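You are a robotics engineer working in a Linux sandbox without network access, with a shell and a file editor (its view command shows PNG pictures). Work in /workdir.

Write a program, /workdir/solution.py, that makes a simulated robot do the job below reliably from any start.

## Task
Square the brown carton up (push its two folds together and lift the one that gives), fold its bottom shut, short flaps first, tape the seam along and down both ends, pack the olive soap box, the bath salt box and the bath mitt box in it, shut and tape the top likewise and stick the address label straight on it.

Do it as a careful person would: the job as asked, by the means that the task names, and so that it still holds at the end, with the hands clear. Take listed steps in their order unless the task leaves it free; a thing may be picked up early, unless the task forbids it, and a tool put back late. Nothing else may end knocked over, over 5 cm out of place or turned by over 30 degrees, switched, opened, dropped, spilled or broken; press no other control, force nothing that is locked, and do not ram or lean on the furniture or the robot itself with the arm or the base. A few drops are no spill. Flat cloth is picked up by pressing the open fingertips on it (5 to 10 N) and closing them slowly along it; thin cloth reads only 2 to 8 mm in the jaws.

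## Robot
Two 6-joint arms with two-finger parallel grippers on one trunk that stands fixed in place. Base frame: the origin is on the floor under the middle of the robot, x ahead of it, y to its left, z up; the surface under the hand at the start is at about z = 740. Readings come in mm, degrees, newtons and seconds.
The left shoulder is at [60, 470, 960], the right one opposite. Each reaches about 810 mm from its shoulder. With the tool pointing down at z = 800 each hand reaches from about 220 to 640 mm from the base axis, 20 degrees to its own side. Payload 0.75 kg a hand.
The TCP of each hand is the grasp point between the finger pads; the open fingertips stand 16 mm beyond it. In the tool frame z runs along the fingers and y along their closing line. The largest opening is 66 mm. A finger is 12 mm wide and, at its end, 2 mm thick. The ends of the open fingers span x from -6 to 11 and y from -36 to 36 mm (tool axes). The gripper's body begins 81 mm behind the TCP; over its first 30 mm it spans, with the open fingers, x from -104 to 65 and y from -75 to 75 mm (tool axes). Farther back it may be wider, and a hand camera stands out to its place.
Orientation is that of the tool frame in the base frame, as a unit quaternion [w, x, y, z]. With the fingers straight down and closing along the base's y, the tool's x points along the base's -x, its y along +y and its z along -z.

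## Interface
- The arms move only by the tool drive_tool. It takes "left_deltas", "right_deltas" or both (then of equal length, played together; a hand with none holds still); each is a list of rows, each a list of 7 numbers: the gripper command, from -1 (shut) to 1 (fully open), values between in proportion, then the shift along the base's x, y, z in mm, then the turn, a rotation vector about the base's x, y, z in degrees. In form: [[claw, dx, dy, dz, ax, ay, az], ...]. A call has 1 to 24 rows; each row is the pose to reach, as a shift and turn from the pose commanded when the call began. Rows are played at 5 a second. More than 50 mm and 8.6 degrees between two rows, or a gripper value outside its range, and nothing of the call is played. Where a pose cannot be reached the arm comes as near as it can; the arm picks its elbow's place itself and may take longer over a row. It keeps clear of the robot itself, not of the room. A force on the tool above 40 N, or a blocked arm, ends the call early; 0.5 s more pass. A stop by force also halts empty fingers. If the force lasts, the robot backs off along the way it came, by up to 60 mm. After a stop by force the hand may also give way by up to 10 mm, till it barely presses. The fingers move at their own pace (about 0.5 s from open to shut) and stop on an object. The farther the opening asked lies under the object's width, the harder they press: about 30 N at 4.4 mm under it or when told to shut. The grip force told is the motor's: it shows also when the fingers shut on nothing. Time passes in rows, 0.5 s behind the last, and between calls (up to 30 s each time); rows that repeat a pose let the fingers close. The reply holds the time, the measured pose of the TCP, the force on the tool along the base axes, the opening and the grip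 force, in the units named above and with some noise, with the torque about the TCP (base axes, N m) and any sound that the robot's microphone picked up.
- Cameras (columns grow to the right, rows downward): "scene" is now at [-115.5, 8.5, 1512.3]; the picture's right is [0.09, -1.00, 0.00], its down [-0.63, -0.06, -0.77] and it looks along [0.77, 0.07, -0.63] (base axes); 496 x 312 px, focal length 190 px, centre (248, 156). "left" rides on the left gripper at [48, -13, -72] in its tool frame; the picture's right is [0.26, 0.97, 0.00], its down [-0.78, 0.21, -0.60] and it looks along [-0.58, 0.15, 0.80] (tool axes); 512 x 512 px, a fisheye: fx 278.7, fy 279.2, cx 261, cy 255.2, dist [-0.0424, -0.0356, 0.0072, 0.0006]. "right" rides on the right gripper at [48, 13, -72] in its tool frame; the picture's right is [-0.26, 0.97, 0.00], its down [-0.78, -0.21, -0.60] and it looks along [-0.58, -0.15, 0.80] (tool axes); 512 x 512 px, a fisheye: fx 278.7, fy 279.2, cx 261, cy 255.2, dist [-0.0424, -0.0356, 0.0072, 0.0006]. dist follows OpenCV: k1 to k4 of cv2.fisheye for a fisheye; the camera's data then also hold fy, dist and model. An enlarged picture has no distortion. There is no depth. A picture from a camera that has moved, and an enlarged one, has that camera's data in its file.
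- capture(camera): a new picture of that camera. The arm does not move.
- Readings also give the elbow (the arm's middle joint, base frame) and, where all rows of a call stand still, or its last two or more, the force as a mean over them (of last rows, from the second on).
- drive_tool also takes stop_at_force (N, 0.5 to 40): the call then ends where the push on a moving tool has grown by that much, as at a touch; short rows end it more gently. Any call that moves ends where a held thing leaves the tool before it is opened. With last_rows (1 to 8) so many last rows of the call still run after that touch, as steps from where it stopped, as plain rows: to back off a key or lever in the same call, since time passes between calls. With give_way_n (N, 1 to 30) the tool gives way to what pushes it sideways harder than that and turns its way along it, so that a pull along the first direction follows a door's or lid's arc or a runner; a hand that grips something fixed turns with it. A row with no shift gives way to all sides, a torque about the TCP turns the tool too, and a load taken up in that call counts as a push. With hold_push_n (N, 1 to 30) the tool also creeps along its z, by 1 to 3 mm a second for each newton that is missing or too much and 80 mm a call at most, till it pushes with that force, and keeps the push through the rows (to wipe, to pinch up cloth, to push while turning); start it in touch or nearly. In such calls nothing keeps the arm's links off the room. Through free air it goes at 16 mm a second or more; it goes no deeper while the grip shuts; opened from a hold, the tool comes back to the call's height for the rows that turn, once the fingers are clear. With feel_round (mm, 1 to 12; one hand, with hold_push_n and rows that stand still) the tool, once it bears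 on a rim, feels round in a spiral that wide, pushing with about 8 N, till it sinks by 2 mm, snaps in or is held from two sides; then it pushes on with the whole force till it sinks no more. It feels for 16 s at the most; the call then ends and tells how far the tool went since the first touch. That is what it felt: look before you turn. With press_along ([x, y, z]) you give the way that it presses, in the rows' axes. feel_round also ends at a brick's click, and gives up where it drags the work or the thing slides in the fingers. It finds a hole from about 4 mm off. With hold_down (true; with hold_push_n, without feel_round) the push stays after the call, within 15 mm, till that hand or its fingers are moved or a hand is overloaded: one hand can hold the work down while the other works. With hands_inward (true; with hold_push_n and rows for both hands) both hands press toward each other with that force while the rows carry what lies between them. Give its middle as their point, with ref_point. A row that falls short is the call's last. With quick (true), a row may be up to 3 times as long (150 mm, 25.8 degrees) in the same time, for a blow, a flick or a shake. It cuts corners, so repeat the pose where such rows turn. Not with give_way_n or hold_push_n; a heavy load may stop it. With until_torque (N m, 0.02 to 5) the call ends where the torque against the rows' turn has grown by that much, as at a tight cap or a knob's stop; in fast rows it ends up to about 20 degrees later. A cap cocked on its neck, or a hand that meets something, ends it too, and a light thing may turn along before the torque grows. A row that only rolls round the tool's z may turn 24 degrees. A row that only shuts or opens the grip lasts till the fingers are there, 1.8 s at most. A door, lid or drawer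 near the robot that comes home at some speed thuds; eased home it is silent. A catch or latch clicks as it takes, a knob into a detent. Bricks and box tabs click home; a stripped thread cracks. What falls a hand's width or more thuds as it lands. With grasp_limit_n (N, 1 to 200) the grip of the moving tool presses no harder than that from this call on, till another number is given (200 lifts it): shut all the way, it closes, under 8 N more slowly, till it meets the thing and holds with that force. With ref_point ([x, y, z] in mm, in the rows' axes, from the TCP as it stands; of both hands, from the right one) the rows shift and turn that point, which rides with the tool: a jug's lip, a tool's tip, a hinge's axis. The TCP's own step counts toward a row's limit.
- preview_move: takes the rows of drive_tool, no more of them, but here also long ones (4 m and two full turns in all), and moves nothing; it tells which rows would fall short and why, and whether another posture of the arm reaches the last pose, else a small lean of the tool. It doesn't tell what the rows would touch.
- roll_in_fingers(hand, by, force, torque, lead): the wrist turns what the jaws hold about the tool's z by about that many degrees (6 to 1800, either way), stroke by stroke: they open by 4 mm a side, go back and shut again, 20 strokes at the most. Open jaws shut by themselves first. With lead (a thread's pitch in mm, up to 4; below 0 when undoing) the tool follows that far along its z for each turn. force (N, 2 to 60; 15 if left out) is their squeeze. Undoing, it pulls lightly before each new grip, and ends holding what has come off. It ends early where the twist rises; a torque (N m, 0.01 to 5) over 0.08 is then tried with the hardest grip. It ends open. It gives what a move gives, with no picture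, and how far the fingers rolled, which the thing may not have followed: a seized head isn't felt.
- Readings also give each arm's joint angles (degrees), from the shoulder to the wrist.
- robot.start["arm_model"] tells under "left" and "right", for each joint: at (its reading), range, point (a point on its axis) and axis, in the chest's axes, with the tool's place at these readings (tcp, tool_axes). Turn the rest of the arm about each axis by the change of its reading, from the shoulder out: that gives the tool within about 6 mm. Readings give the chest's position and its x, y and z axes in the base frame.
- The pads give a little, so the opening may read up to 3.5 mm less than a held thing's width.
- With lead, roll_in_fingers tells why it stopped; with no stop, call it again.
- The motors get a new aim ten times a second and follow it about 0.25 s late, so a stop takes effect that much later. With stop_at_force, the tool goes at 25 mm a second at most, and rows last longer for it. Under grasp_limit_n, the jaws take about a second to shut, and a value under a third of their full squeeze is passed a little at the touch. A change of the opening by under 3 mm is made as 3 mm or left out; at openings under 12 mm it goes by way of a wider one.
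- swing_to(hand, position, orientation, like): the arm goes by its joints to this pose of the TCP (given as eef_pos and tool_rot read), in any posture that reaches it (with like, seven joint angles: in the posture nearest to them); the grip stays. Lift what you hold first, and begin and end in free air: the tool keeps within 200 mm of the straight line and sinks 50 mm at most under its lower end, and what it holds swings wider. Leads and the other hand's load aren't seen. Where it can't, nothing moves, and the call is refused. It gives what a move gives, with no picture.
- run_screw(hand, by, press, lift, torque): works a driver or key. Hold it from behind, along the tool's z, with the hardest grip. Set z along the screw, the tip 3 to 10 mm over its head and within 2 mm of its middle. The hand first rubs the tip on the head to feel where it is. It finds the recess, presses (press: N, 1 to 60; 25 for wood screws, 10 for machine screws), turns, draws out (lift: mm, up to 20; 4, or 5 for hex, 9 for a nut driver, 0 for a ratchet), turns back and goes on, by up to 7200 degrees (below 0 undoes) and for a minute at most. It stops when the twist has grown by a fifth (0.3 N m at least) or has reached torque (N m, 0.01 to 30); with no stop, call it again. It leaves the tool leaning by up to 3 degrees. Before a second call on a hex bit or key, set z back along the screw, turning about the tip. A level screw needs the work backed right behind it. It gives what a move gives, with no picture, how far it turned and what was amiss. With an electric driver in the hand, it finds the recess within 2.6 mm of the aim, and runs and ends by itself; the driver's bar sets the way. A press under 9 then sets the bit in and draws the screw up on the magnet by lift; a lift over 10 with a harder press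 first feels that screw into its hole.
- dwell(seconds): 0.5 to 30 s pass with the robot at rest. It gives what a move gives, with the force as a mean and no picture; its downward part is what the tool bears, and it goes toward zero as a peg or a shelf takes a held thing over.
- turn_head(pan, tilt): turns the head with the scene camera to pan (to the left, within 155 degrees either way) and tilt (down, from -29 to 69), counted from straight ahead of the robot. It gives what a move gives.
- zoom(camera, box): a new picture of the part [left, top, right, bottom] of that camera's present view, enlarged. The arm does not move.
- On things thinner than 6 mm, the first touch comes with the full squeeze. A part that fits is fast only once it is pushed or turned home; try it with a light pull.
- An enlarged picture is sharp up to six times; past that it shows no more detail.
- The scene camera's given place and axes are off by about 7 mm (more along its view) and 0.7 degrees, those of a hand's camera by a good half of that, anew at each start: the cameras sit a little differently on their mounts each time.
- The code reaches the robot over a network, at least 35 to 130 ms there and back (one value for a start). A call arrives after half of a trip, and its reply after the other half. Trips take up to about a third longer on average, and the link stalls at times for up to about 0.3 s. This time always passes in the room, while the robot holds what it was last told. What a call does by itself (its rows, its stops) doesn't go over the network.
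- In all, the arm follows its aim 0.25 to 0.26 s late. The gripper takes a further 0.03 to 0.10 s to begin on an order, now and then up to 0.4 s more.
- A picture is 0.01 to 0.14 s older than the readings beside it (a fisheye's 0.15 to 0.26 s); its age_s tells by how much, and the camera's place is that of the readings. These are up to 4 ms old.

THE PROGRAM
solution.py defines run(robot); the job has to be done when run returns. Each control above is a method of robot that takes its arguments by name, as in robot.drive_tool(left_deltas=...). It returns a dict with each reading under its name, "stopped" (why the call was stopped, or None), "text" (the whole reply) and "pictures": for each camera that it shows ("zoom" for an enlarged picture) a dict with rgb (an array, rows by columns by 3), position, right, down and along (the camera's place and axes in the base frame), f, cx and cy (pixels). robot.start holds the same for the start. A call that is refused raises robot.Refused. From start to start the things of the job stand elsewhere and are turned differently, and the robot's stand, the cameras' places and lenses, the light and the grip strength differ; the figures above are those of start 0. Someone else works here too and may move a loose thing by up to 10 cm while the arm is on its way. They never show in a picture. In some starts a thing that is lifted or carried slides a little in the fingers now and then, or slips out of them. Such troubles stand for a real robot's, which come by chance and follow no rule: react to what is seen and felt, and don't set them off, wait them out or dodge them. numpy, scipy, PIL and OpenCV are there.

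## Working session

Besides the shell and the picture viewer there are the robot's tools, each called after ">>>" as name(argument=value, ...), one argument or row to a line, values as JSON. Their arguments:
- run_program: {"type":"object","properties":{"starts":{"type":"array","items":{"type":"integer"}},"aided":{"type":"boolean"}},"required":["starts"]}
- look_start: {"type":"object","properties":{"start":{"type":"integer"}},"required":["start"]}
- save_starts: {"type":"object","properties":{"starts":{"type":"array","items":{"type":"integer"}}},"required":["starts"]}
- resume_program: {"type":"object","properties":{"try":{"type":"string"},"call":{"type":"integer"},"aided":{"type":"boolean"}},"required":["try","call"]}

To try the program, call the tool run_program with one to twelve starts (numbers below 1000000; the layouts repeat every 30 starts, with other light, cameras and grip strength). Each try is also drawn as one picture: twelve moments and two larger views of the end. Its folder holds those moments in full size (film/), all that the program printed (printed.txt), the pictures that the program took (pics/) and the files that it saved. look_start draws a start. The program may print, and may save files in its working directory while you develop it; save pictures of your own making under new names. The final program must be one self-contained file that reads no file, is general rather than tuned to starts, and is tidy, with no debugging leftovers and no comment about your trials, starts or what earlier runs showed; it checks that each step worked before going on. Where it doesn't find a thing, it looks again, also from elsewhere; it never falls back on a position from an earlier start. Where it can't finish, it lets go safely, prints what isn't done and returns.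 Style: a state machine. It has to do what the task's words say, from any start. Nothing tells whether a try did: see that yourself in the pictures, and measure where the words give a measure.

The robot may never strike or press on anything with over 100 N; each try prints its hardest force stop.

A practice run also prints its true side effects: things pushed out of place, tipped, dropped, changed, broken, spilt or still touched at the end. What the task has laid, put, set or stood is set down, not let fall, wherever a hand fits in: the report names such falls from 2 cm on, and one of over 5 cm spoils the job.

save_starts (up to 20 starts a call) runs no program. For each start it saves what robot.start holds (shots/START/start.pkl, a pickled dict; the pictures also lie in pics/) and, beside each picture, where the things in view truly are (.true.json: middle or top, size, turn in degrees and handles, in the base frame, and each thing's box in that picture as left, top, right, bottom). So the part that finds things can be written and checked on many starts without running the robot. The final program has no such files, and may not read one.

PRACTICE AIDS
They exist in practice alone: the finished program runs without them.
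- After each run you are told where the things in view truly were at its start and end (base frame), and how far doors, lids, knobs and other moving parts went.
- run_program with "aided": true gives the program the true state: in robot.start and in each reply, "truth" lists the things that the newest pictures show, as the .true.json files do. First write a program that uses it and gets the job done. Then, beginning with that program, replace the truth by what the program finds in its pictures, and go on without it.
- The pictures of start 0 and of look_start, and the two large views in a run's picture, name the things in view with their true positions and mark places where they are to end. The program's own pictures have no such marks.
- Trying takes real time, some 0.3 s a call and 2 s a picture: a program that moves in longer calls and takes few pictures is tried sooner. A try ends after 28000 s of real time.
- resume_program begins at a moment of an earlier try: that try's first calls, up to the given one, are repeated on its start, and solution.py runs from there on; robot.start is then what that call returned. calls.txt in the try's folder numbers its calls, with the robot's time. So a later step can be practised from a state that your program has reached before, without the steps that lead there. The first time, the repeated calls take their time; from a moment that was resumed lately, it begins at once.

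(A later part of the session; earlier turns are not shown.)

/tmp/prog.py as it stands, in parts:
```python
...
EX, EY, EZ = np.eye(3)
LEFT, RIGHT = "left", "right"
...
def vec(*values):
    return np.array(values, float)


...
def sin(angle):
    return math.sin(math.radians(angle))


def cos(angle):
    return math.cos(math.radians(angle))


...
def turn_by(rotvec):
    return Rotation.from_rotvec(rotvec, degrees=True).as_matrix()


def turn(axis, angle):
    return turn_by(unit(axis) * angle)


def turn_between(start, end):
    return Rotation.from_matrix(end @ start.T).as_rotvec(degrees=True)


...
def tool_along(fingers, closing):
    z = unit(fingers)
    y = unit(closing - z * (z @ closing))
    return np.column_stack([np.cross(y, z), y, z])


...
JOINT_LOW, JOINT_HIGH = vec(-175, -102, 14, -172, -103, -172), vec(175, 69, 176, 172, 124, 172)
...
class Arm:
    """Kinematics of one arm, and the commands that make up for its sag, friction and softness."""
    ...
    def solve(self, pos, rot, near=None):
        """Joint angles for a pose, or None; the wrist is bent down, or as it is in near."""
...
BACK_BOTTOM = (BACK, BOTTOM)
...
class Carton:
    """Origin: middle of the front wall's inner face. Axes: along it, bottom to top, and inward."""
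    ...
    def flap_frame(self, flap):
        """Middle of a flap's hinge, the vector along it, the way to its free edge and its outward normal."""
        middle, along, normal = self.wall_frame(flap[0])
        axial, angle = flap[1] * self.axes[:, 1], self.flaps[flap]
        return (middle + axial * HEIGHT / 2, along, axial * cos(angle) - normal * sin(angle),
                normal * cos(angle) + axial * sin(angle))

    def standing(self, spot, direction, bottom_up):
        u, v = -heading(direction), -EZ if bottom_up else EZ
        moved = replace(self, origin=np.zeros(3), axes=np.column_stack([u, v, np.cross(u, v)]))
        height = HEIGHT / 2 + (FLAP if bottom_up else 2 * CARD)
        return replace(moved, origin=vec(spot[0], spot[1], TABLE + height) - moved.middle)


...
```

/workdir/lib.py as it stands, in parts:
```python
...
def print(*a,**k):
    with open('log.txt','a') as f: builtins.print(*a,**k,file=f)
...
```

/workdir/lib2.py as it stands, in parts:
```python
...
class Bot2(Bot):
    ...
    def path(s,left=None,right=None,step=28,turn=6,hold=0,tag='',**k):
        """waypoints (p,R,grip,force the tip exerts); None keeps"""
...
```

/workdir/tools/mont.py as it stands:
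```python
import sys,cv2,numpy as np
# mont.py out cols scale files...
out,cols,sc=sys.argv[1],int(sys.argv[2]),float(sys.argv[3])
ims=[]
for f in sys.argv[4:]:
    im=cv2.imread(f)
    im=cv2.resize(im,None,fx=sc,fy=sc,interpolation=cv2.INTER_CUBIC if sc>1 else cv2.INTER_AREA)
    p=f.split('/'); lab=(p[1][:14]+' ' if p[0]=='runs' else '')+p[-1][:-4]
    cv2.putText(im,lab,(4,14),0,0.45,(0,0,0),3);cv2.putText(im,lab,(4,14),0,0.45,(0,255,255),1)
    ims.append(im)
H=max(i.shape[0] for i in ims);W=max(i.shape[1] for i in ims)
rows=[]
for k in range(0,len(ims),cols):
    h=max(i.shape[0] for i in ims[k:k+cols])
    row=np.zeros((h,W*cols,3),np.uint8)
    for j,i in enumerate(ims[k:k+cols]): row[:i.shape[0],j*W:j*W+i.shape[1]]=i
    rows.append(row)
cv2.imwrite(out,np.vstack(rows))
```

```bash
cd /workdir; ls; ls src tools; wc -l src/* dev.py tools/dry2.py
```

```text
__pycache__
dev.py
lib.py
lib2.py
pics
runs
shots
solution.py
src
start0
tools
v
src:
a_base.py
b_model.py
c_job.py

tools:
dry.py
dry2.py
fitj.py
fitj2.py
fitk.py
lanes.py
last.sh
maps.py
mont.py
plan.py
sag.py
summ.py
vis.py
  341 src/a_base.py
   44 src/b_model.py
  179 src/c_job.py
  103 dev.py
   35 tools/dry2.py
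  702 total
```

```bash
cd /workdir; cat src/a_base.py
```

```text
"""Squares a flat carton, tapes its bottom, packs three boxes, tapes its top and labels it.

Millimetres, degrees and newtons throughout, in the robot's base frame.
"""
import math
from dataclasses import dataclass, field, replace

import cv2
import numpy as np
from scipy.optimize import least_squares
from scipy.spatial.transform import Rotation

# ---------------------------------------------------------------- geometry

EX, EY, EZ = np.eye(3)
LEFT, RIGHT = "left", "right"


class Trouble(Exception):
    """A step cannot be done as things stand."""


def vec(*values):
    return np.array(values, float)


def norm(v):
    return float(np.linalg.norm(v))


def unit(v):
    return np.asarray(v, float) / norm(v)


def sin(angle):
    return math.sin(math.radians(angle))


def cos(angle):
    return math.cos(math.radians(angle))


def heading(angle):
    return vec(cos(angle), sin(angle), 0)


def bearing(v):
    return math.degrees(math.atan2(v[1], v[0]))


def wrap(angle, period=360.0):
    return (angle + period / 2) % period - period / 2


def turn_by(rotvec):
    return Rotation.from_rotvec(rotvec, degrees=True).as_matrix()


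def turn(axis, angle):
    return turn_by(unit(axis) * angle)


def turn_between(start, end):
    return Rotation.from_matrix(end @ start.T).as_rotvec(degrees=True)


def tool(azimuth, tilt, roll=0.0):
    """Fingers down, their tips swung out by tilt toward azimuth, rolled about themselves."""
    return turn(EZ, azimuth) @ turn(EY, 180 - tilt) @ turn(EZ, roll)


def tool_along(fingers, closing):
    z = unit(fingers)
    y = unit(closing - z * (z @ closing))
    return np.column_stack([np.cross(y, z), y, z])


def wrench(force, lever=(0, 0, 0)):
    return np.concatenate([force, np.cross(lever, force)])


# ---------------------------------------------------------------- arms

TABLE = 740.0
TIP = 16.0
OPENING = 66.0
SHUT, OPEN = -1.0, 1.0
UPPER_ARM, FOREARM, HAND, ELBOW_OFFSET = 305.9, 300.0, 199.7, 11.31
JOINT_LOW, JOINT_HIGH = vec(-175, -102, 14, -172, -103, -172), vec(175, 69, 176, 172, 124, 172)
JOINT_STIFFNESS = vec(55, 265, 227, 25, 110, 10) * math.radians(1) * 1000
NO_LOAD = np.zeros(6)


def jaws(width):
    return float(np.clip(2 * width / OPENING - 1, SHUT, OPEN))


@dataclass
class Aim:
    """A waypoint: TCP pose, grip and the wrench that the hand exerts. None keeps the last value."""
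    pos: np.ndarray = None
    rot: np.ndarray = None
    grip: float = None
    load: np.ndarray = None

    def after(self, last):
        pairs = zip(vars(self).values(), vars(last).values())
        return Aim(*(old if new is None else new for new, old in pairs))

    def toward(self, other, share):
        return Aim(self.pos + share * (other.pos - self.pos),
                   turn_by(share * turn_between(self.rot, other.rot)) @ self.rot,
                   other.grip, self.load + share * (other.load - self.load))


def tip_at(point, rot, force=(0, 0, 0), grip=None):
    """Aim that puts the fingertips at point, where they exert force."""
    lever = TIP * rot[:, 2]
    return Aim(point - lever, rot, grip, wrench(np.asarray(force, float), lever))


class Arm:
    """Kinematics of one arm, and the commands that make up for its sag, friction and softness."""

    def __init__(self, side):
        self.side = side
        self.sign = 1 if side == RIGHT else -1
        self.shoulder = vec(60, -470 * self.sign, 960)
        self.pos = self.rot = self.joints = self.width = None
        self.aim = self.planned = self.sent = None
        self.drag, self.trim = np.zeros(6), np.zeros(6)

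    def read(self, reply):
        w, x, y, z = reply[self.side + "_tool_rot"]
        self.pos = np.array(reply[self.side + "_eef_pos"], float)
        self.rot = Rotation.from_quat([x, y, z, w]).as_matrix()
        self.joints = np.delete(np.array(reply[self.side + "_joint angles"], float), 2)
        self.width = reply[self.side + "_width"]

    def adopt_reading(self, grip):
        self.aim = Aim(self.pos, self.rot, grip, NO_LOAD)
        self.planned = self.joints
        self.sent = (self.pos, self.rot)

    @property
    def tip(self):
        return self.pos + TIP * self.rot[:, 2]

    @property
    def lag(self):
        return self.aim.pos - self.pos

    def chain(self, q):
        """TCP position and rotation, and each joint's axis and a point on it."""
        base = turn(EZ, self.sign * q[0])
        out, across = base[:, 0], base[:, 1]
        rise, pitch = 90 - ELBOW_OFFSET - q[1], 90 - q[1] - q[2]
        elbow = self.shoulder + UPPER_ARM * (out * cos(rise) + EZ * sin(rise))
        forearm = base @ turn(EY, -pitch) @ turn(EX, self.sign * q[3])
        wrist = elbow + FOREARM * forearm[:, 0]
        rot = forearm @ turn(EY, q[4] + 90) @ turn(EZ, self.sign * q[5])
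        axes = np.array([self.sign * EZ, across, across, self.sign * forearm[:, 0], forearm[:, 1],
                         self.sign * rot[:, 2]])
        points = np.array([self.shoulder, self.shoulder, elbow, wrist, wrist, wrist])
        return wrist + HAND * rot[:, 2], rot, axes, points

    def solve(self, pos, rot, near=None):
        """Joint angles for a pose, or None; the wrist is bent down, or as it is in near."""
        reach = pos - HAND * rot[:, 2] - self.shoulder
        span = norm(reach)
        if not 60 < span < UPPER_ARM + FOREARM - 1:
            return None
        lift = math.acos((UPPER_ARM ** 2 + span ** 2 - FOREARM ** 2) / (2 * UPPER_ARM * span))
        bend = math.acos((UPPER_ARM ** 2 + FOREARM ** 2 - span ** 2) / (2 * UPPER_ARM * FOREARM))
        rise = math.degrees(math.asin(reach[2] / span) + lift)
        pitch = rise - 180 + math.degrees(bend)
        local = (turn(EZ, bearing(reach)) @ turn(EY, -pitch)).T @ rot
        options = []
        for side in (1, -1):
            flex = side * math.degrees(math.acos(np.clip(local[0, 2], -1, 1)))
            twist = math.degrees(math.atan2(side * local[1, 2], -side * local[2, 2]))
            roll = bearing(((turn(EX, twist) @ turn(EY, flex + 90)).T @ local)[:, 0])
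            options.append(vec(self.sign * bearing(reach), 90 - ELBOW_OFFSET - rise,
                               rise + ELBOW_OFFSET - pitch, self.sign * twist, flex, self.sign * roll))
        q = options[0] if near is None else min(options, key=lambda o: abs(wrap(o[3] - near[3])))
        return q if np.all((JOINT_LOW < q) & (q < JOINT_HIGH)) else None

    def reaches(self, aims, near=None):
        for aim in aims:
            q = self.solve(aim.pos, aim.rot, near)
            if q is None or (near is not None and np.abs(q - near).max() > 150):
                return False
            near = q
        return True

    def yielding(self, q, load):
        """How far the joints give under a load."""
        pos, _, axes, points = self.chain(q)
        return (np.cross(axes, pos - points) @ load[:3] + axes @ load[3:]) / JOINT_STIFFNESS

    def sag_and_friction(self, q):
        _, rot, axes, _ = self.chain(q)
        z, x = axes @ np.cross(EZ, rot[:, 2]), axes @ np.cross(EZ, rot[:, 0])
        upper, fore = sin(q[1] + ELBOW_OFFSET), sin(q[1] + q[2])
        sag = vec(0, 0.948 * upper + 0.78 * fore + 0.132 * z[2] - 0.168, 0.228 * fore + 0.138 * z[2] + 0.168,
                  0.468 * z[3] - 0.048 * x[3] - 0.03, 0.14 * z[4] - 0.077 * x[4] - 0.017, -0.17 * x[5] - 0.02)
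        friction = vec(0.13, 0.216 + 0.519 * abs(sag[1]), 0.42, 0.15 + 0.19 * abs(sag[3]), 0.23, 0.14)
        return sag, 0.9 * friction

    def advance(self, aim, q=None):
        """Take aim as the next one, and return the pose to command for it."""
        q = self.solve(aim.pos, aim.rot, self.planned) if q is None else q
        if q is None:
            raise Trouble(f"the {self.side} arm cannot reach {np.round(aim.pos)}")
        loaded = q + self.yielding(q, aim.load)
        travel = loaded - self.planned - self.yielding(self.planned, self.aim.load)
        self.drag = np.clip(self.drag + travel / 0.08, -1, 1)
        self.aim, self.planned = aim, q
        sag, friction = self.sag_and_friction(q)
        return self.chain(loaded - sag + friction * self.drag + self.trim)[:2]

    def correct(self):
        """Learn from where the joints have come to rest."""
        q = self.solve(self.pos, self.rot, self.planned)
        error = self.planned - (self.joints if q is None else q)
        for j in np.flatnonzero(np.abs(error) > 0.05):
            if error[j] * self.drag[j] > 0 and abs(self.drag[j]) > 0.5:
                self.trim[j] += np.clip(error[j], -1.5, 1.5)
            else:
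                self.drag[j] = 0.8 * np.sign(error[j])


class Rig:
    """Both arms of the robot."""

    ROWS = 24

    def __init__(self, robot):
        self.robot = robot
        self.left, self.right = Arm(LEFT), Arm(RIGHT)
        self.read(robot.start)
        for arm in self.arms:
            arm.adopt_reading(jaws(arm.width))

    @property
    def arms(self):
        return self.left, self.right

    def read(self, reply):
        for arm in self.arms:
            arm.read(reply)
        return reply

    def wait(self, seconds):
        self.read(self.robot.dwell(seconds=seconds))

    def swing(self, arm, aim, near=None):
        """Through free air, by the joints."""
        aim = replace(aim.after(arm.aim), grip=arm.aim.grip)
        q = arm.solve(aim.pos, aim.rot, near)
        if q is None:
            raise Trouble(f"the {arm.side} arm cannot reach {np.round(aim.pos)}")
        arm.trim = np.zeros(6)
        arm.sent = pos, rot = arm.advance(aim, q)
        x, y, z, w = Rotation.from_matrix(rot).as_quat().tolist()
        reply = self.read(self.robot.swing_to(hand=arm.side, position=pos.tolist(), orientation=[w, x, y, z],
                                              like=np.insert(q, 2, 0).tolist()))
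        self.check(reply, [arm])

    def move(self, routes, step=28.0, swivel=6.0, pause=0, **options):
        """Drive the arms along their waypoints together, in rows of at most step and swivel."""
        routes = {arm: route if isinstance(route, list) else [route] for arm, route in routes.items()}
        rows = {arm: [] for arm in routes}
        for i in range(max(map(len, routes.values()))):
            legs = {arm: (arm.aim, route[min(i, len(route) - 1)].after(arm.aim)) for arm, route in routes.items()}
            count = max(max(norm(b.pos - a.pos) / step, norm(turn_between(a.rot, b.rot)) / swivel,
                            norm(b.load[:3] - a.load[:3]) / 4, 1) for a, b in legs.values())
            count = math.ceil(count - 1e-6)
            for arm, (a, b) in legs.items():
                for j in range(count):
                    rows[arm].append((*arm.advance(a.toward(b, (j + 1) / count)), b.grip))
        self.play({arm: poses + poses[-1:] * pause for arm, poses in rows.items()}, options)

    def glide(self, arm, aim, near=None, step=24.0, swivel=6.0):
        """Gently by the joints, also from one bend of the wrist to the other."""
        first, last, start = arm.aim, aim.after(arm.aim), arm.planned
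        end = arm.solve(last.pos, last.rot, near)
        if end is None:
            raise Trouble(f"the {arm.side} arm cannot reach {np.round(last.pos)}")
        fine = [arm.chain(start + share * (end - start)) for share in np.linspace(0, 1, 21)]
        pace = max(max(norm(b[0] - a[0]) / step, norm(turn_between(a[1], b[1])) / swivel)
                   for a, b in zip(fine, fine[1:]))
        count = math.ceil(max(20 * pace, np.abs(end - start).max() / 8, 1))
        rows = []
        for share in np.linspace(0, 1, count + 1)[1:]:
            q = start + share * (end - start)
            rows.append((*arm.advance(Aim(*arm.chain(q)[:2], last.grip, first.toward(last, share).load), q), last.grip))
        self.play({arm: rows}, {})

    def play(self, rows, options):
        for first in range(0, len(next(iter(rows.values()))), self.ROWS):
            deltas = {}
            for arm, poses in rows.items():
                part = poses[first:first + self.ROWS]
                deltas[arm.side + "_deltas"] = [
                    [float(grip), *(pos - arm.sent[0]).tolist(), *turn_between(arm.sent[1], rot).tolist()]
                    for pos, rot, grip in part]
                arm.sent = part[-1][:2]
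            self.check(self.read(self.robot.drive_tool(**deltas, **options)), rows)

    def check(self, reply, arms):
        if reply["stopped"] or "out of reach" in reply["text"]:
            for arm in arms:
                arm.adopt_reading(arm.aim.grip)
            raise Trouble(f"a move was stopped ({reply['stopped'] or 'out of reach'})")

    def go(self, arm, *route, **options):
        self.move({arm: list(route)}, **options)

    def shift(self, arm, offset, **options):
        self.go(arm, Aim(arm.aim.pos + offset), **options)

    def grip(self, arm, grip, **options):
        self.go(arm, Aim(grip=grip), pause=4, **options)

    def settle(self, *arms, tolerance=1.0):
        for _ in range(4):
            astray = [arm for arm in arms if norm(arm.lag) > tolerance]
            if not astray:
                return
            for arm in astray:
                arm.correct()
            self.move({arm: Aim() for arm in astray})

    def press(self, arm, force):
        """Push with the fingertips from where they are."""
        self.go(arm, tip_at(arm.pos + TIP * arm.aim.rot[:, 2], arm.aim.rot, force))

    def relax(self, *arms):
        self.move({arm: Aim(load=NO_LOAD) for arm in arms})
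```

```bash
cd /workdir; cat src/b_model.py src/c_job.py
```

```text
# ---------------------------------------------------------------- the things

LENGTH, WIDTH, HEIGHT, FLAP, CARD = 200.0, 140.0, 96.0, 70.0, 3.5
FRONT, RIGHT_WALL, BACK, LEFT_WALL = range(4)
BOTTOM, TOP = -1, 1
BACK_BOTTOM = (BACK, BOTTOM)
WORK_HEADING = 130.0


@dataclass
class Carton:
    """Origin: middle of the front wall's inner face. Axes: along it, bottom to top, and inward."""
    origin: np.ndarray
    axes: np.ndarray
    shear: float = 2.0
    flaps: dict = field(default_factory=lambda: {(w, e): 0.0 for w in range(4) for e in (BOTTOM, TOP)})

    def point(self, u, v, w):
        return self.origin + self.axes @ vec(u, v, w)

    @property
    def middle(self):
        return self.point(WIDTH / 2 * cos(self.shear), 0, WIDTH / 2 * sin(self.shear))

    def wall_frame(self, wall):
        """Middle of a wall's inner face, the vector along it and its outward normal."""
        long, short = self.axes @ vec(LENGTH, 0, 0), self.axes @ vec(cos(self.shear), 0, sin(self.shear)) * WIDTH
        along, across = ((long, -short), (short, long), (-long, short), (-short, -long))[wall]
        return self.middle + across / 2, along, np.cross(self.axes[:, 1], unit(along))

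    def flap_frame(self, flap):
        """Middle of a flap's hinge, the vector along it, the way to its free edge and its outward normal."""
        middle, along, normal = self.wall_frame(flap[0])
        axial, angle = flap[1] * self.axes[:, 1], self.flaps[flap]
        return (middle + axial * HEIGHT / 2, along, axial * cos(angle) - normal * sin(angle),
                normal * cos(angle) + axial * sin(angle))

    def standing(self, spot, direction, bottom_up):
        u, v = -heading(direction), -EZ if bottom_up else EZ
        moved = replace(self, origin=np.zeros(3), axes=np.column_stack([u, v, np.cross(u, v)]))
        height = HEIGHT / 2 + (FLAP if bottom_up else 2 * CARD)
        return replace(moved, origin=vec(spot[0], spot[1], TABLE + height) - moved.middle)


# ---------------------------------------------------------------- the job

PARKED = {LEFT: vec(250, 650, 1100), RIGHT: vec(250, -650, 1100)}
SPRING_BACK = 52.0


def first_reachable(arm, routes, near=None):
    for route in routes:
        if arm.reaches(route, near):
            return route
    raise Trouble(f"the work is out of the {arm.side} arm's reach")


class Job:
    """The state machine: each state is a method that does one step and names the next."""

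    def __init__(self, robot, eye=None):
        self.rig = Rig(robot)
        self.left, self.right = self.rig.arms
        self.eye = eye or Eye(robot)
        self.carton = None
        self.state = "survey"

    def step(self):
        self.state = getattr(self, self.state)()

    def park(self, *arms):
        for arm in arms:
            self.rig.swing(arm, Aim(PARKED[arm.side], tool(0, 0), load=NO_LOAD))

    def arrive(self, arm, aim, height=110.0):
        """Swing in above aim, and come down to it."""
        above = next(a for a in (replace(aim, pos=aim.pos + EZ * height * share) for share in (1, 0.8, 0.6, 0))
                     if arm.reaches([a]) or a.pos[2] == aim.pos[2])
        self.rig.swing(arm, above)
        self.rig.go(arm, aim)

    def touch_down(self, arm, point, rot):
        """Lower the shut fingertips onto a level face at point; returns the height that they read there."""
        self.rig.go(arm, tip_at(point + 8 * EZ, rot))
        for depth in (2.5, 5, 7.5, 10):
            self.rig.go(arm, tip_at(point - depth * EZ, rot), step=4, pause=1)
            if arm.tip[2] - (point[2] - depth) > 2.0:
                return arm.tip[2]
        raise Trouble("the fingers found no surface")

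    def survey(self):
        self.park(self.left, self.right)
        self.eye.survey()
        self.carton = self.eye.flat_carton()
        return "raise_flap"

    def raise_flap(self):
        """Hold the carton down and bend its upper bottom flap up, to bare the lower one."""
        rig, left, right, carton = self.rig, self.left, self.right, self.carton
        u, v, _ = carton.axes.T
        spot = carton.point(80, 5, 10)
        toward = bearing(spot - right.shoulder)
        hold, = first_reachable(right, ([tip_at(spot + 10 * EZ, tool(toward + 25, tilt), grip=SHUT)]
                                        for tilt in (35, 42, 48, 54)))
        self.arrive(right, hold)
        self.touch_down(right, spot + 1.5 * EZ, hold.rot)
        rig.press(right, -20 * EZ)

        rot = tool(bearing(v), 44, 90)
        hinge = carton.point(60, -HEIGHT / 2, 0)
        self.arrive(left, tip_at(hinge - (FLAP + 16) * v + 15 * EZ, rot, grip=SHUT))
        hinge[2] = self.touch_down(left, hinge - (FLAP + 16) * v + (1.4 - CARD) * EZ, rot) - 1.4
        rig.go(left, tip_at(hinge - (FLAP + 12) * v + 8 * EZ, rot), step=4)
        rig.settle(left)
        rig.go(left, tip_at(hinge - (FLAP - 6) * v + 8 * EZ, rot), tip_at(hinge - (FLAP - 6) * v + 8 * EZ, rot, 3 * v),
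               tip_at(hinge - (FLAP - 6) * v + 3.6 * EZ, rot, 3 * v), step=3)
        hinge += v * ((left.tip - hinge) @ v + FLAP - 1)

        def arc(angle, radius, inward, onward):
            out, on = sin(angle) * EZ - cos(angle) * v, sin(angle) * v + cos(angle) * EZ
            return tip_at(hinge + 5.6 * EZ + radius * out, rot, onward * on - inward * out)

        rig.go(left, *(arc(a, FLAP - 5, 4, min(4, a / 4)) for a in (6, 15, 25, 35, 45, 60, 75, 90)), step=4)
        rig.go(left, *(arc(a, FLAP - 9, 0, 0) for a in (75, 60, 45, 30)), step=7)
        rig.shift(left, -35 * v)
        rig.relax(right)
        rig.shift(right, 90 * EZ)
        self.carton = self.eye.carton(replace(carton, flaps={**carton.flaps, BACK_BOTTOM: -41.0}))
        return "open_carton"

    def shear(self, goal, pin_at):
        """Pin the front flap, push the right fold toward the left one and lift it, till the walls stand at goal."""
        rig, left, right, carton = self.rig, self.left, self.right, self.carton
        u, v, _ = carton.axes.T
        rot = tool(bearing(v), 46, 90)
        spot = carton.point(pin_at, -HEIGHT / 2 - FLAP + 11, 1.4)
        self.arrive(left, tip_at(spot - 35 * v + 12 * EZ, rot, grip=SHUT))
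        self.touch_down(left, spot, rot)
        rig.press(left, -18 * EZ)

        hinge = carton.point(LENGTH / 2, -34 if carton.shear < 10 else -10, 0)

        def arc(angle, radius, inward=0.0, onward=0.0):
            out, on = cos(angle) * u + sin(angle) * EZ, cos(angle) * EZ - sin(angle) * u
            toward = np.interp(angle, (10, 90), (bearing(-u), bearing(hinge - right.shoulder) + 15))
            rot = tool(toward, np.interp(angle, (10, 60, 140), (8, 35, 52)), 90)
            return tip_at(hinge + radius * out, rot, onward * on - inward * out, SHUT)

        if carton.shear < 10:
            start = arc(0, WIDTH + 14)
            self.arrive(right, replace(start, pos=start.pos + 10 * EZ))
            hinge[2] = self.touch_down(right, hinge + (WIDTH + 14) * u - CARD * EZ, start.rot) + CARD
            rig.go(right, arc(0.4, WIDTH + 12), step=4)
            rig.settle(right)
            rig.go(right, arc(0.4, WIDTH), arc(0.4, WIDTH, 6), step=4)
            hinge += u * np.clip((right.tip - hinge) @ u - WIDTH - 2, -10, 10)
            route = [arc(a, WIDTH, 6, 2) for a in (5, 10, 20, 30)]
            route += [arc(a, WIDTH - 3, 3, 2) for a in (45, 60, 75, goal)]
        else:
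            self.arrive(right, arc(carton.shear - 12, WIDTH + 25))
            route = [arc(carton.shear - 10, WIDTH - 6)]
            route += [arc(a - 3, WIDTH - 8, 1, 5) for a in np.linspace(carton.shear, goal, 9)[1:]]
        rig.go(right, *route, step=6)
        self.eye.note("pushed")
        rest = goal - SPRING_BACK
        rig.go(right, *(arc(a, WIDTH - 4) for a in np.linspace(goal, rest - 12, 6)[1:]), arc(rest - 14, WIDTH + 25), step=12)
        rig.relax(left)
        rig.go(left, tip_at(spot + 6 * EZ, rot), tip_at(spot - 35 * v + 25 * EZ, rot))
        rig.shift(right, 70 * EZ)
        self.park(right)
        self.carton = self.eye.carton(replace(carton, shear=rest))

    def open_carton(self):
        self.shear(92, 62)
        return "make_room"

    def carry_by_flap(self, goal, lift):
        """Take the carton by its back bottom flap and set it down as goal."""
        rig, left, carton = self.rig, self.left, self.carton
        hinge, along, out, normal = carton.flap_frame(BACK_BOTTOM)
        u = carton.axes[:, 0]
        hinge = hinge + u * ((carton.middle - hinge) @ u)
        rot = tool_along(-out * cos(18) + u * sin(18), -normal)
        grasp = Aim(hinge + 45 * out, rot, jaws(46), NO_LOAD)
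        self.arrive(left, replace(grasp, pos=grasp.pos - 55 * rot[:, 2]), 70)
        rig.settle(left)
        rig.go(left, grasp, step=12)
        rig.grip(left, SHUT)
        if not 0.8 < left.width < 8:
            raise Trouble("the flap is not between the fingers")
        swing = turn_between(carton.axes, goal.axes)

        def carried(share, height):
            spin = turn_by(share * swing)
            middle = carton.middle + share * (goal.middle - carton.middle) + height * EZ
            return Aim(middle + spin @ (grasp.pos - carton.middle), spin @ rot, SHUT)

        rig.go(left, *(carried(share, lift) for share in np.linspace(0, 1, 7)), step=15, swivel=5)
        rig.settle(left, tolerance=2)
        self.eye.note("carried")
        rig.go(left, carried(1, 8), carried(1, -2), step=5)
        rig.grip(left, jaws(30))
        rig.shift(left, -55 * left.aim.rot[:, 2], step=12)

    def make_room(self):
        goal = replace(self.carton, origin=vec(430, self.eye.lane_middle(), TABLE + CARD), axes=turn(EZ, -90))
        self.carry_by_flap(goal, 25)
        self.rig.shift(self.left, 40 * EZ)
        self.park(self.left)
        self.carton = self.eye.carton(goal)
        return "square"

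    def square(self):
        self.shear(90 + SPRING_BACK, -45)
        return "stand_up"

    def stand_up(self):
        goal = self.carton.standing(self.eye.work_spot(), WORK_HEADING, bottom_up=True)
        self.carry_by_flap(goal, 45)
        self.park(self.left)
        self.carton = self.eye.carton(goal)
        return None
```

```bash
cd /workdir; cat dev.py tools/dry2.py; cat tools/last.sh
```

```text
"""dev harness: builds the program from src/, logs, saves the job at each state, resumes"""
import sys,os,glob,pickle,types,builtins,traceback,re
import numpy as np
np.set_printoptions(precision=1,suppress=True,linewidth=200)
def source(): return ''.join(open(f).read() for f in sorted(glob.glob('/workdir/src/[a-z]_*.py')))
M=types.ModuleType('prog'); sys.modules['prog']=M
open('/tmp/prog.py','w').write(source()); exec(compile(source(),'/tmp/prog.py','exec'),M.__dict__)
from prog import *
def log(*a):
    with open('log.txt','a') as f: builtins.print(*a,file=f)
M.print=log
def ii(v): return '('+','.join(str(int(round(x))) for x in v)+')'
class Tap:
    live=None
    def __init__(s,robot): Tap.live=robot; s.n=0; s.truth={}; s.loud=False; s.rig=None; s.note(robot.start)
    @property
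    def start(s): return Tap.live.start
    @property
    def Refused(s): return Tap.live.Refused
    def note(s,r):
        for t in r.get('truth') or []: s.truth[t['name']]=dict(t,call=s.n)
    def __getattr__(s,name):
        if name.startswith('__'): raise AttributeError(name)
        def f(**k):
            r=getattr(Tap.live,name)(**k); s.n+=1; s.note(r); s.last=r if 'left_eef_pos' in r else None
            x=' | '.join(l[:200] for l in r['text'].split('\n') if l and not l.startswith(('stops so far','time_s','left_','right_','chest','head pan','left joints allow','right joints allow')))
            if name in('drive_tool','swing_to','dwell') and (s.loud or x):
                o=f'[{s.n}] {name[:5]}'
                for a in s.rig.arms:
                    if a.side+'_deltas' in k or k.get('hand')==a.side:
                        p=np.array(r[a.side+'_eef_pos']); o+=f" {a.side[0].upper()} p{ii(p)} e{np.round(p-a.aim.pos,1)} F{ii(r[a.side+'_force'])} w{r[a.side+'_width']:.1f}"
                log(o,x)
            return r
        return f
NAMES={FRONT:'front',RIGHT_WALL:'right',BACK:'back',LEFT_WALL:'left'}
def true_carton(tap,prior):
    T={k[13:]:t for k,t in tap.truth.items() if k.startswith('brown carton') and t['call']==tap.n}
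    c=replace(prior,flaps=dict(prior.flaps))
    for w in ('left wall','right wall'):
        if w in T: c.shear=T[w]['now']
    if 'back wall' in T: c.shear=180-T['back wall']['now']
    obs=[]
    for w,n in NAMES.items():
        k=n+' wall' if w else ''
        if k in T: obs.append((w,None,np.array(T[k]['centre'],float)))
        for e,m in ((BOTTOM,'bottom'),(TOP,'top')):
            t=T.get(f'{n} {m} flap')
            if t: c.flaps[w,e]=t['now']; obs.append((w,e,np.array(t['centre'],float)))
    def mk(x): return replace(c,origin=prior.origin+x[:3],axes=turn_by(x[3:])@prior.axes)
    def res(x):
        d=mk(x); o=[x*1e-3]
        for w,e,p in obs:
            if e is None: m,a,n=d.wall_frame(w); o.append(m+n*CARD/2-p)
            else: h,a,out,n=d.flap_frame((w,e)); o.append(h+out*FLAP/2+n*CARD/2-p)
        return np.concatenate(o)
    r=least_squares(res,np.zeros(6),loss='soft_l1',f_scale=1.5); d=mk(r.x); d.err=np.abs(r.fun).max(); d.seen=len(obs); return d
def show(c): return f"mid{ii(c.middle)} u{bearing(c.axes[:,0]):.0f} uz={np.degrees(np.arcsin(c.axes[2,0])):.0f} vz={np.degrees(np.arcsin(np.clip(c.axes[2,1],-1,1))):.0f} th={c.shear:.0f} B{ii([c.flaps[w,BOTTOM] for w in range(4)])} T{ii([c.flaps[w,TOP] for w in range(4)])}"
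def proj(p,X):
    d=np.asarray(X,float)-p['position']; x,y,z=d@p['right'],d@p['down'],d@p['along']
    return np.stack([p['cx']+p['f']*x/z,p['cy']+p['f']*y/z],-1)
class TrueEye:
    def __init__(s,tap): s.tap=tap; s.last=None
    def survey(s):
        s.tap.turn_head(pan=0,tilt=50); s.cam={k:v for k,v in s.tap.capture(camera='scene')['pictures']['scene'].items() if k!='rgb'}
    def zoom(s,X,half=250):
        c=proj(s.cam,X); h=half*s.cam['f']/((np.asarray(X)-s.cam['position'])@s.cam['along']); v=h*312/496
        c=np.clip(c,[h,v],[496-h,312-v])
        return s.tap.zoom(camera='scene',box=[int(c[0]-h),int(c[1]-v),int(c[0]+h),int(c[1]+v)])['pictures']['zoom']
    def flat_carton(s):
        T=s.tap.truth; yaw=T['brown carton inside']['yaw']
        c=vec(*T['brown carton']['centre']) if 'brown carton' in T else vec(*T['brown carton back wall']['centre'])-140*heading(yaw)
        s.last=Carton(vec(*c[:2],TABLE+CARD),turn(EZ,yaw)); return s.last
    def carton(s,prior,tag='look'):
        s.zoom(prior.middle,300); c=true_carton(s.tap,prior); log(f'  {tag}[{s.tap.n}]',show(c),f'err {c.err:.0f} n{c.seen}')
        if tag=='look':
            k=int(np.argmax(np.abs(prior.axes[2]))); up=np.sign(prior.axes[2,k])*EZ
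            ax=np.cross(c.axes[:,k],up); m=c.middle
            if norm(ax)>1e-9: c.axes=turn(ax,np.degrees(np.arcsin(min(1,norm(ax)))))@c.axes
            c.origin=c.origin+m-c.middle; c.origin[2]=prior.origin[2]; s.last=c
        return c
    def note(s,tag): s.carton(s.last,tag)
    def lane(s):
        T=s.tap.truth; g=T['red tape gun']; gy=(vec(*g['centre'])+turn(EZ,g['yaw'])@vec(32,8,0))[1]+53
        ys=[t['centre'][1]-abs(sin(t['yaw']))*t['size'][0]/2-abs(cos(t['yaw']))*t['size'][1]/2 for k,t in T.items() if k.endswith(' box')]
        return gy,min(ys)
    def lane_middle(s): return sum(s.lane())/2
    def work_spot(s): return vec(385,max(-20,s.lane()[0]+135),TABLE)
def go(robot,resume=None,until=None,loud=(),first=None,eye=TrueEye):
    """resume=(run prefix,call); stops before state until"""
    if resume:
        Tap.live=robot; saves=pickle.load(open(glob.glob(f'/workdir/runs/{resume[0]}*/state.pkl')[0],'rb'))
        saves={k:v for k,v in saves.items() if k<=resume[1]}; job=pickle.loads(saves[resume[1]]); tap=job.rig.robot
        if first: job.state=first
    else:
        saves={}; tap=Tap(robot); job=Job(tap,eye(tap) if eye else None); tap.rig=job.rig
    try:
        while True:
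            saves[tap.n]=pickle.dumps(job); pickle.dump(saves,open('state.pkl','wb')); log(f'== {job.state} @{tap.n}')
            if job.state is None or job.state==until: break
            tap.loud=job.state in loud or loud=='all'; job.step()
    except Exception as e:
        log('!!',repr(e),[f'{f.name}:{f.lineno}' for f in traceback.extract_tb(e.__traceback__)][2:])
    return job
"""kinematic dry run of the src/ program over starts: dry2.py start.. (U=state to stop at, V=1 to print the log)"""
import sys,os,pickle,glob,json; sys.path.insert(0,'/workdir')
os.makedirs('/tmp/dry',exist_ok=True); os.chdir('/tmp/dry')
from dev import *
import dev
class Fake:
    class Refused(Exception): pass
    def __init__(s,st): s.start=st; s.rig=None
    def __getattr__(s,n):
        def f(**k):
            for key in ('left_deltas','right_deltas'):
                p=np.zeros(7)
                for r in k.get(key,[]):
                    if norm(np.array(r[1:4])-p[1:4])>50 or norm(turn_between(turn_by(p[4:]),turn_by(r[4:])))>8.6: log('!! ROW TOO LONG',key,np.round(np.array(r)-p,1))
                    p=np.array(r)
            r=dict(s.start,text='',stopped=None,truth=[]); r['pictures']=dict(s.start['pictures'],zoom=s.start['pictures']['scene']); return r
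        return f
orig=Arm.read
def read(a,reply):
    if a.aim is None: return orig(a,reply)
    a.pos,a.rot,a.joints=a.aim.pos,a.aim.rot,a.planned; a.width=(a.aim.grip+1)*33 if a.aim.grip>-1 else getattr(a,'dry_width',3.0)
    a.worst=min(getattr(a,'worst',99),np.minimum(a.planned-JOINT_LOW,JOINT_HIGH-a.planned).min())
Arm.read=read
def td(j,arm,point,rot): j.rig.go(arm,tip_at(point,rot)); return point[2]
Job.touch_down=td
class DryEye(TrueEye):
    def carton(s,prior,tag=''): return prior
    def note(s,tag): pass
for st_no in map(int,sys.argv[1:]):
    open('log.txt','w').close()
    st=pickle.load(open(f'/workdir/shots/{st_no}/start.pkl','rb')); st['truth']=json.load(open(f'/workdir/shots/{st_no}/all.json'))
    job=go(Fake(st),eye=DryEye,until=os.environ.get('U'))
    L=open('log.txt').read().strip().split('\n')
    if os.environ.get('V'): print('\n'.join(L))
    else: print(st_no,[l for l in L if l.startswith('==')][-1],*[l[:200] for l in L if l.startswith('!!')][:3])
#!/bin/bash
# last.sh cols scale [pattern] : print log + montage of newest run
R=$(ls -dt runs/*/ | head -1); R=${R%/}; rm -f v/a.png
echo $R; cut -c1-${W:-220} $R/log.txt | tail -${N:-60}
F=$(ls $R/pics/*.png 2>/dev/null| grep -v '/000_' | grep -E "${3:-zoom|left|right}")
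[ -n "$F" ] && python3 tools/mont.py v/a.png ${1:-3} ${2:-1} $F
```

```bash
cd /workdir; cat > /tmp/t.py <<'E'
import sys; sys.path.insert(0,'/workdir')
import os; os.chdir('/tmp/dry')
from dev import *
import prog
prog.JOINT_LOW[:]=-400; prog.JOINT_HIGH[:]=400
arm=Arm(LEFT)
for y in (-100,0,150):
 for splay in (0,18,35):
  c=Carton(vec(430,y,743.5),turn(EZ,-90),90); c.flaps[BACK_BOTTOM]=-41
  goal=c.standing(vec(385,max(y,-20)),130,True)
  hinge,along,out,normal=c.flap_frame(BACK_BOTTOM); u=c.axes[:,0]
  rot=tool_along(-out*cos(splay)+u*sin(splay),-normal); pos=hinge+45*out
  sw=turn_between(c.axes,goal.axes); near=None; print(y,splay,rot[:,0].round(1))
  for s in np.linspace(0,1,5):
    spin=turn_by(s*sw); p=c.middle+s*(goal.middle-c.middle)+45*EZ+spin@(pos-c.middle)
    q=arm.solve(p,spin@rot,near); print('   ',s,p,q); near=q if q is not None else near
E
python3 /tmp/t.py
```

```text
-100 0 [ 0. -1.  0.]
    0.0 [ 348. -100.  958.] [ 76.5  58.6  26.8 -47.7  82.9 167.6]
    0.25 [378.6 -73.1 991.9] None
    0.5 [ 412.8  -38.2 1007.7] None
    0.75 [ 442.8    2.  1004.6] None
    1.0 [461.2  44.  985. ] None
-100 18 [-0.2 -1.   0.2]
    0.0 [ 348. -100.  958.] [  74.1   39.5   64.2  -51.    51.2 -179.7]
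    0.25 [378.6 -73.1 991.9] [ 65.2  36.6  55.6 -21.3  58.  168. ]
    0.5 [ 412.8  -38.2 1007.7] [ 54.2  37.7  47.5   3.5  68.4 163.3]
    0.75 [ 442.8    2.  1004.6] [ 43.   40.4  44.5  24.8  77.1 164.1]
    1.0 [461.2  44.  985. ] [ 33.2  42.3  50.2  44.   81.6 165.5]
-100 35 [-0.4 -0.8  0.4]
    0.0 [ 348. -100.  958.] [  70.1   31.7   81.6  -62.9   25.7 -167.6]
    0.25 [378.6 -73.1 991.9] [ 62.2  27.5  76.7 -17.3  29.1 165.6]
    0.5 [ 412.8  -38.2 1007.7] [ 52.4  26.6  72.8  14.2  38.7 153.7]
    0.75 [ 442.8    2.  1004.6] [ 42.3  27.8  72.   36.3  48.6 151.5]
    1.0 [461.2  44.  985. ] [ 33.3  29.9  75.8  54.3  56.8 152.4]
0 0 [ 0. -1.  0.]
    0.0 [348.  -0. 958.] [  73.7   31.    77.9  -52.7   65.6 -175.6]
    0.25 [378.6   6.9 991.9] [ 63.7  32.5  59.8 -24.8  74.9 168.2]
    0.5 [ 412.8   21.8 1007.7] [ 52.2  41.9  36.2  -1.3  92.7 162.4]
    0.75 [ 442.8   42.  1004.6] None
    1.0 [461.2  64.  985. ] None
0 18 [-0.2 -1.   0.2]
    0.0 [348.  -0. 958.] [  70.5   21.4   95.3  -60.9   41.  -167.4]
    0.25 [378.6   6.9 991.9] [ 61.   20.8  81.8 -21.7  46.8 167.9]
    0.5 [ 412.8   21.8 1007.7] [ 50.   25.4  68.2   5.9  60.3 157.9]
    0.75 [ 442.8   42.  1004.6] [ 39.7  32.7  58.   26.4  73.2 158.5]
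    1.0 [461.2  64.  985. ] [ 31.4  39.3  55.6  44.3  81.1 162.5]
0 35 [-0.4 -0.8  0.4]
    0.0 [348.  -0. 958.] [  65.2   16.3  107.3  -87.    18.7 -144.2]
    0.25 [378.6   6.9 991.9] [ 57.1  14.8  96.8 -12.7  20.7 158.8]
    0.5 [ 412.8   21.8 1007.7] [ 47.6  17.5  87.1  21.2  35.2 143.6]
    0.75 [ 442.8   42.  1004.6] [ 38.6  22.5  80.5  39.8  48.2 145. ]
    1.0 [461.2  64.  985. ] [ 31.3  27.8  79.4  55.2  57.5 149.7]
150 0 [ 0. -1.  0.]
    0.0 [348. 150. 958.] [  66.8    6.9  115.7  -60.5   52.8 -166.3]
    0.25 [378.6 156.9 991.9] [ 53.8   6.6  99.3 -25.   58.5 164.6]
    0.5 [ 412.8  171.8 1007.7] [ 39.9  14.2  81.8   0.7  74.8 150.1]
    0.75 [ 442.8  192.  1004.6] [ 28.   25.9  66.3  19.3  92.6 147.9]
    1.0 [461.2 214.  985. ] [ 18.9  37.8  56.9  35.8 106.  152.6]
150 18 [-0.2 -1.   0.2]
    0.0 [348. 150. 958.] [  60.7   -1.   127.5  -74.4   29.6 -157.3]
    0.25 [378.6 156.9 991.9] [ 48.3  -1.5 112.5 -15.1  34.9 154.3]
    0.5 [ 412.8  171.8 1007.7] [ 35.3   5.3  97.6  14.2  53.7 138.9]
    0.75 [ 442.8  192.  1004.6] [ 24.2  15.4  85.4  30.7  71.7 139.2]
    1.0 [461.2 214.  985. ] [ 15.7  25.8  78.8  43.8  84.9 144.6]
150 35 [-0.4 -0.8  0.4]
    0.0 [348. 150. 958.] [  51.3   -4.2  135.5 -140.    11.1  -98.4]
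    0.25 [378.6 156.9 991.9] [  41.2   -5.1  122.8 -152.5  -16.1  -70.2]
    0.5 [ 412.8  171.8 1007.7] [  30.4    0.4  110.5 -140.4  -38.1  -65.5]
    0.75 [ 442.8  192.  1004.6] [  21.     8.7  101.  -131.9  -55.3  -56.3]
    1.0 [461.2 214.  985. ] [  13.6   17.4   96.2 -123.4  -67.8  -46.6]
```

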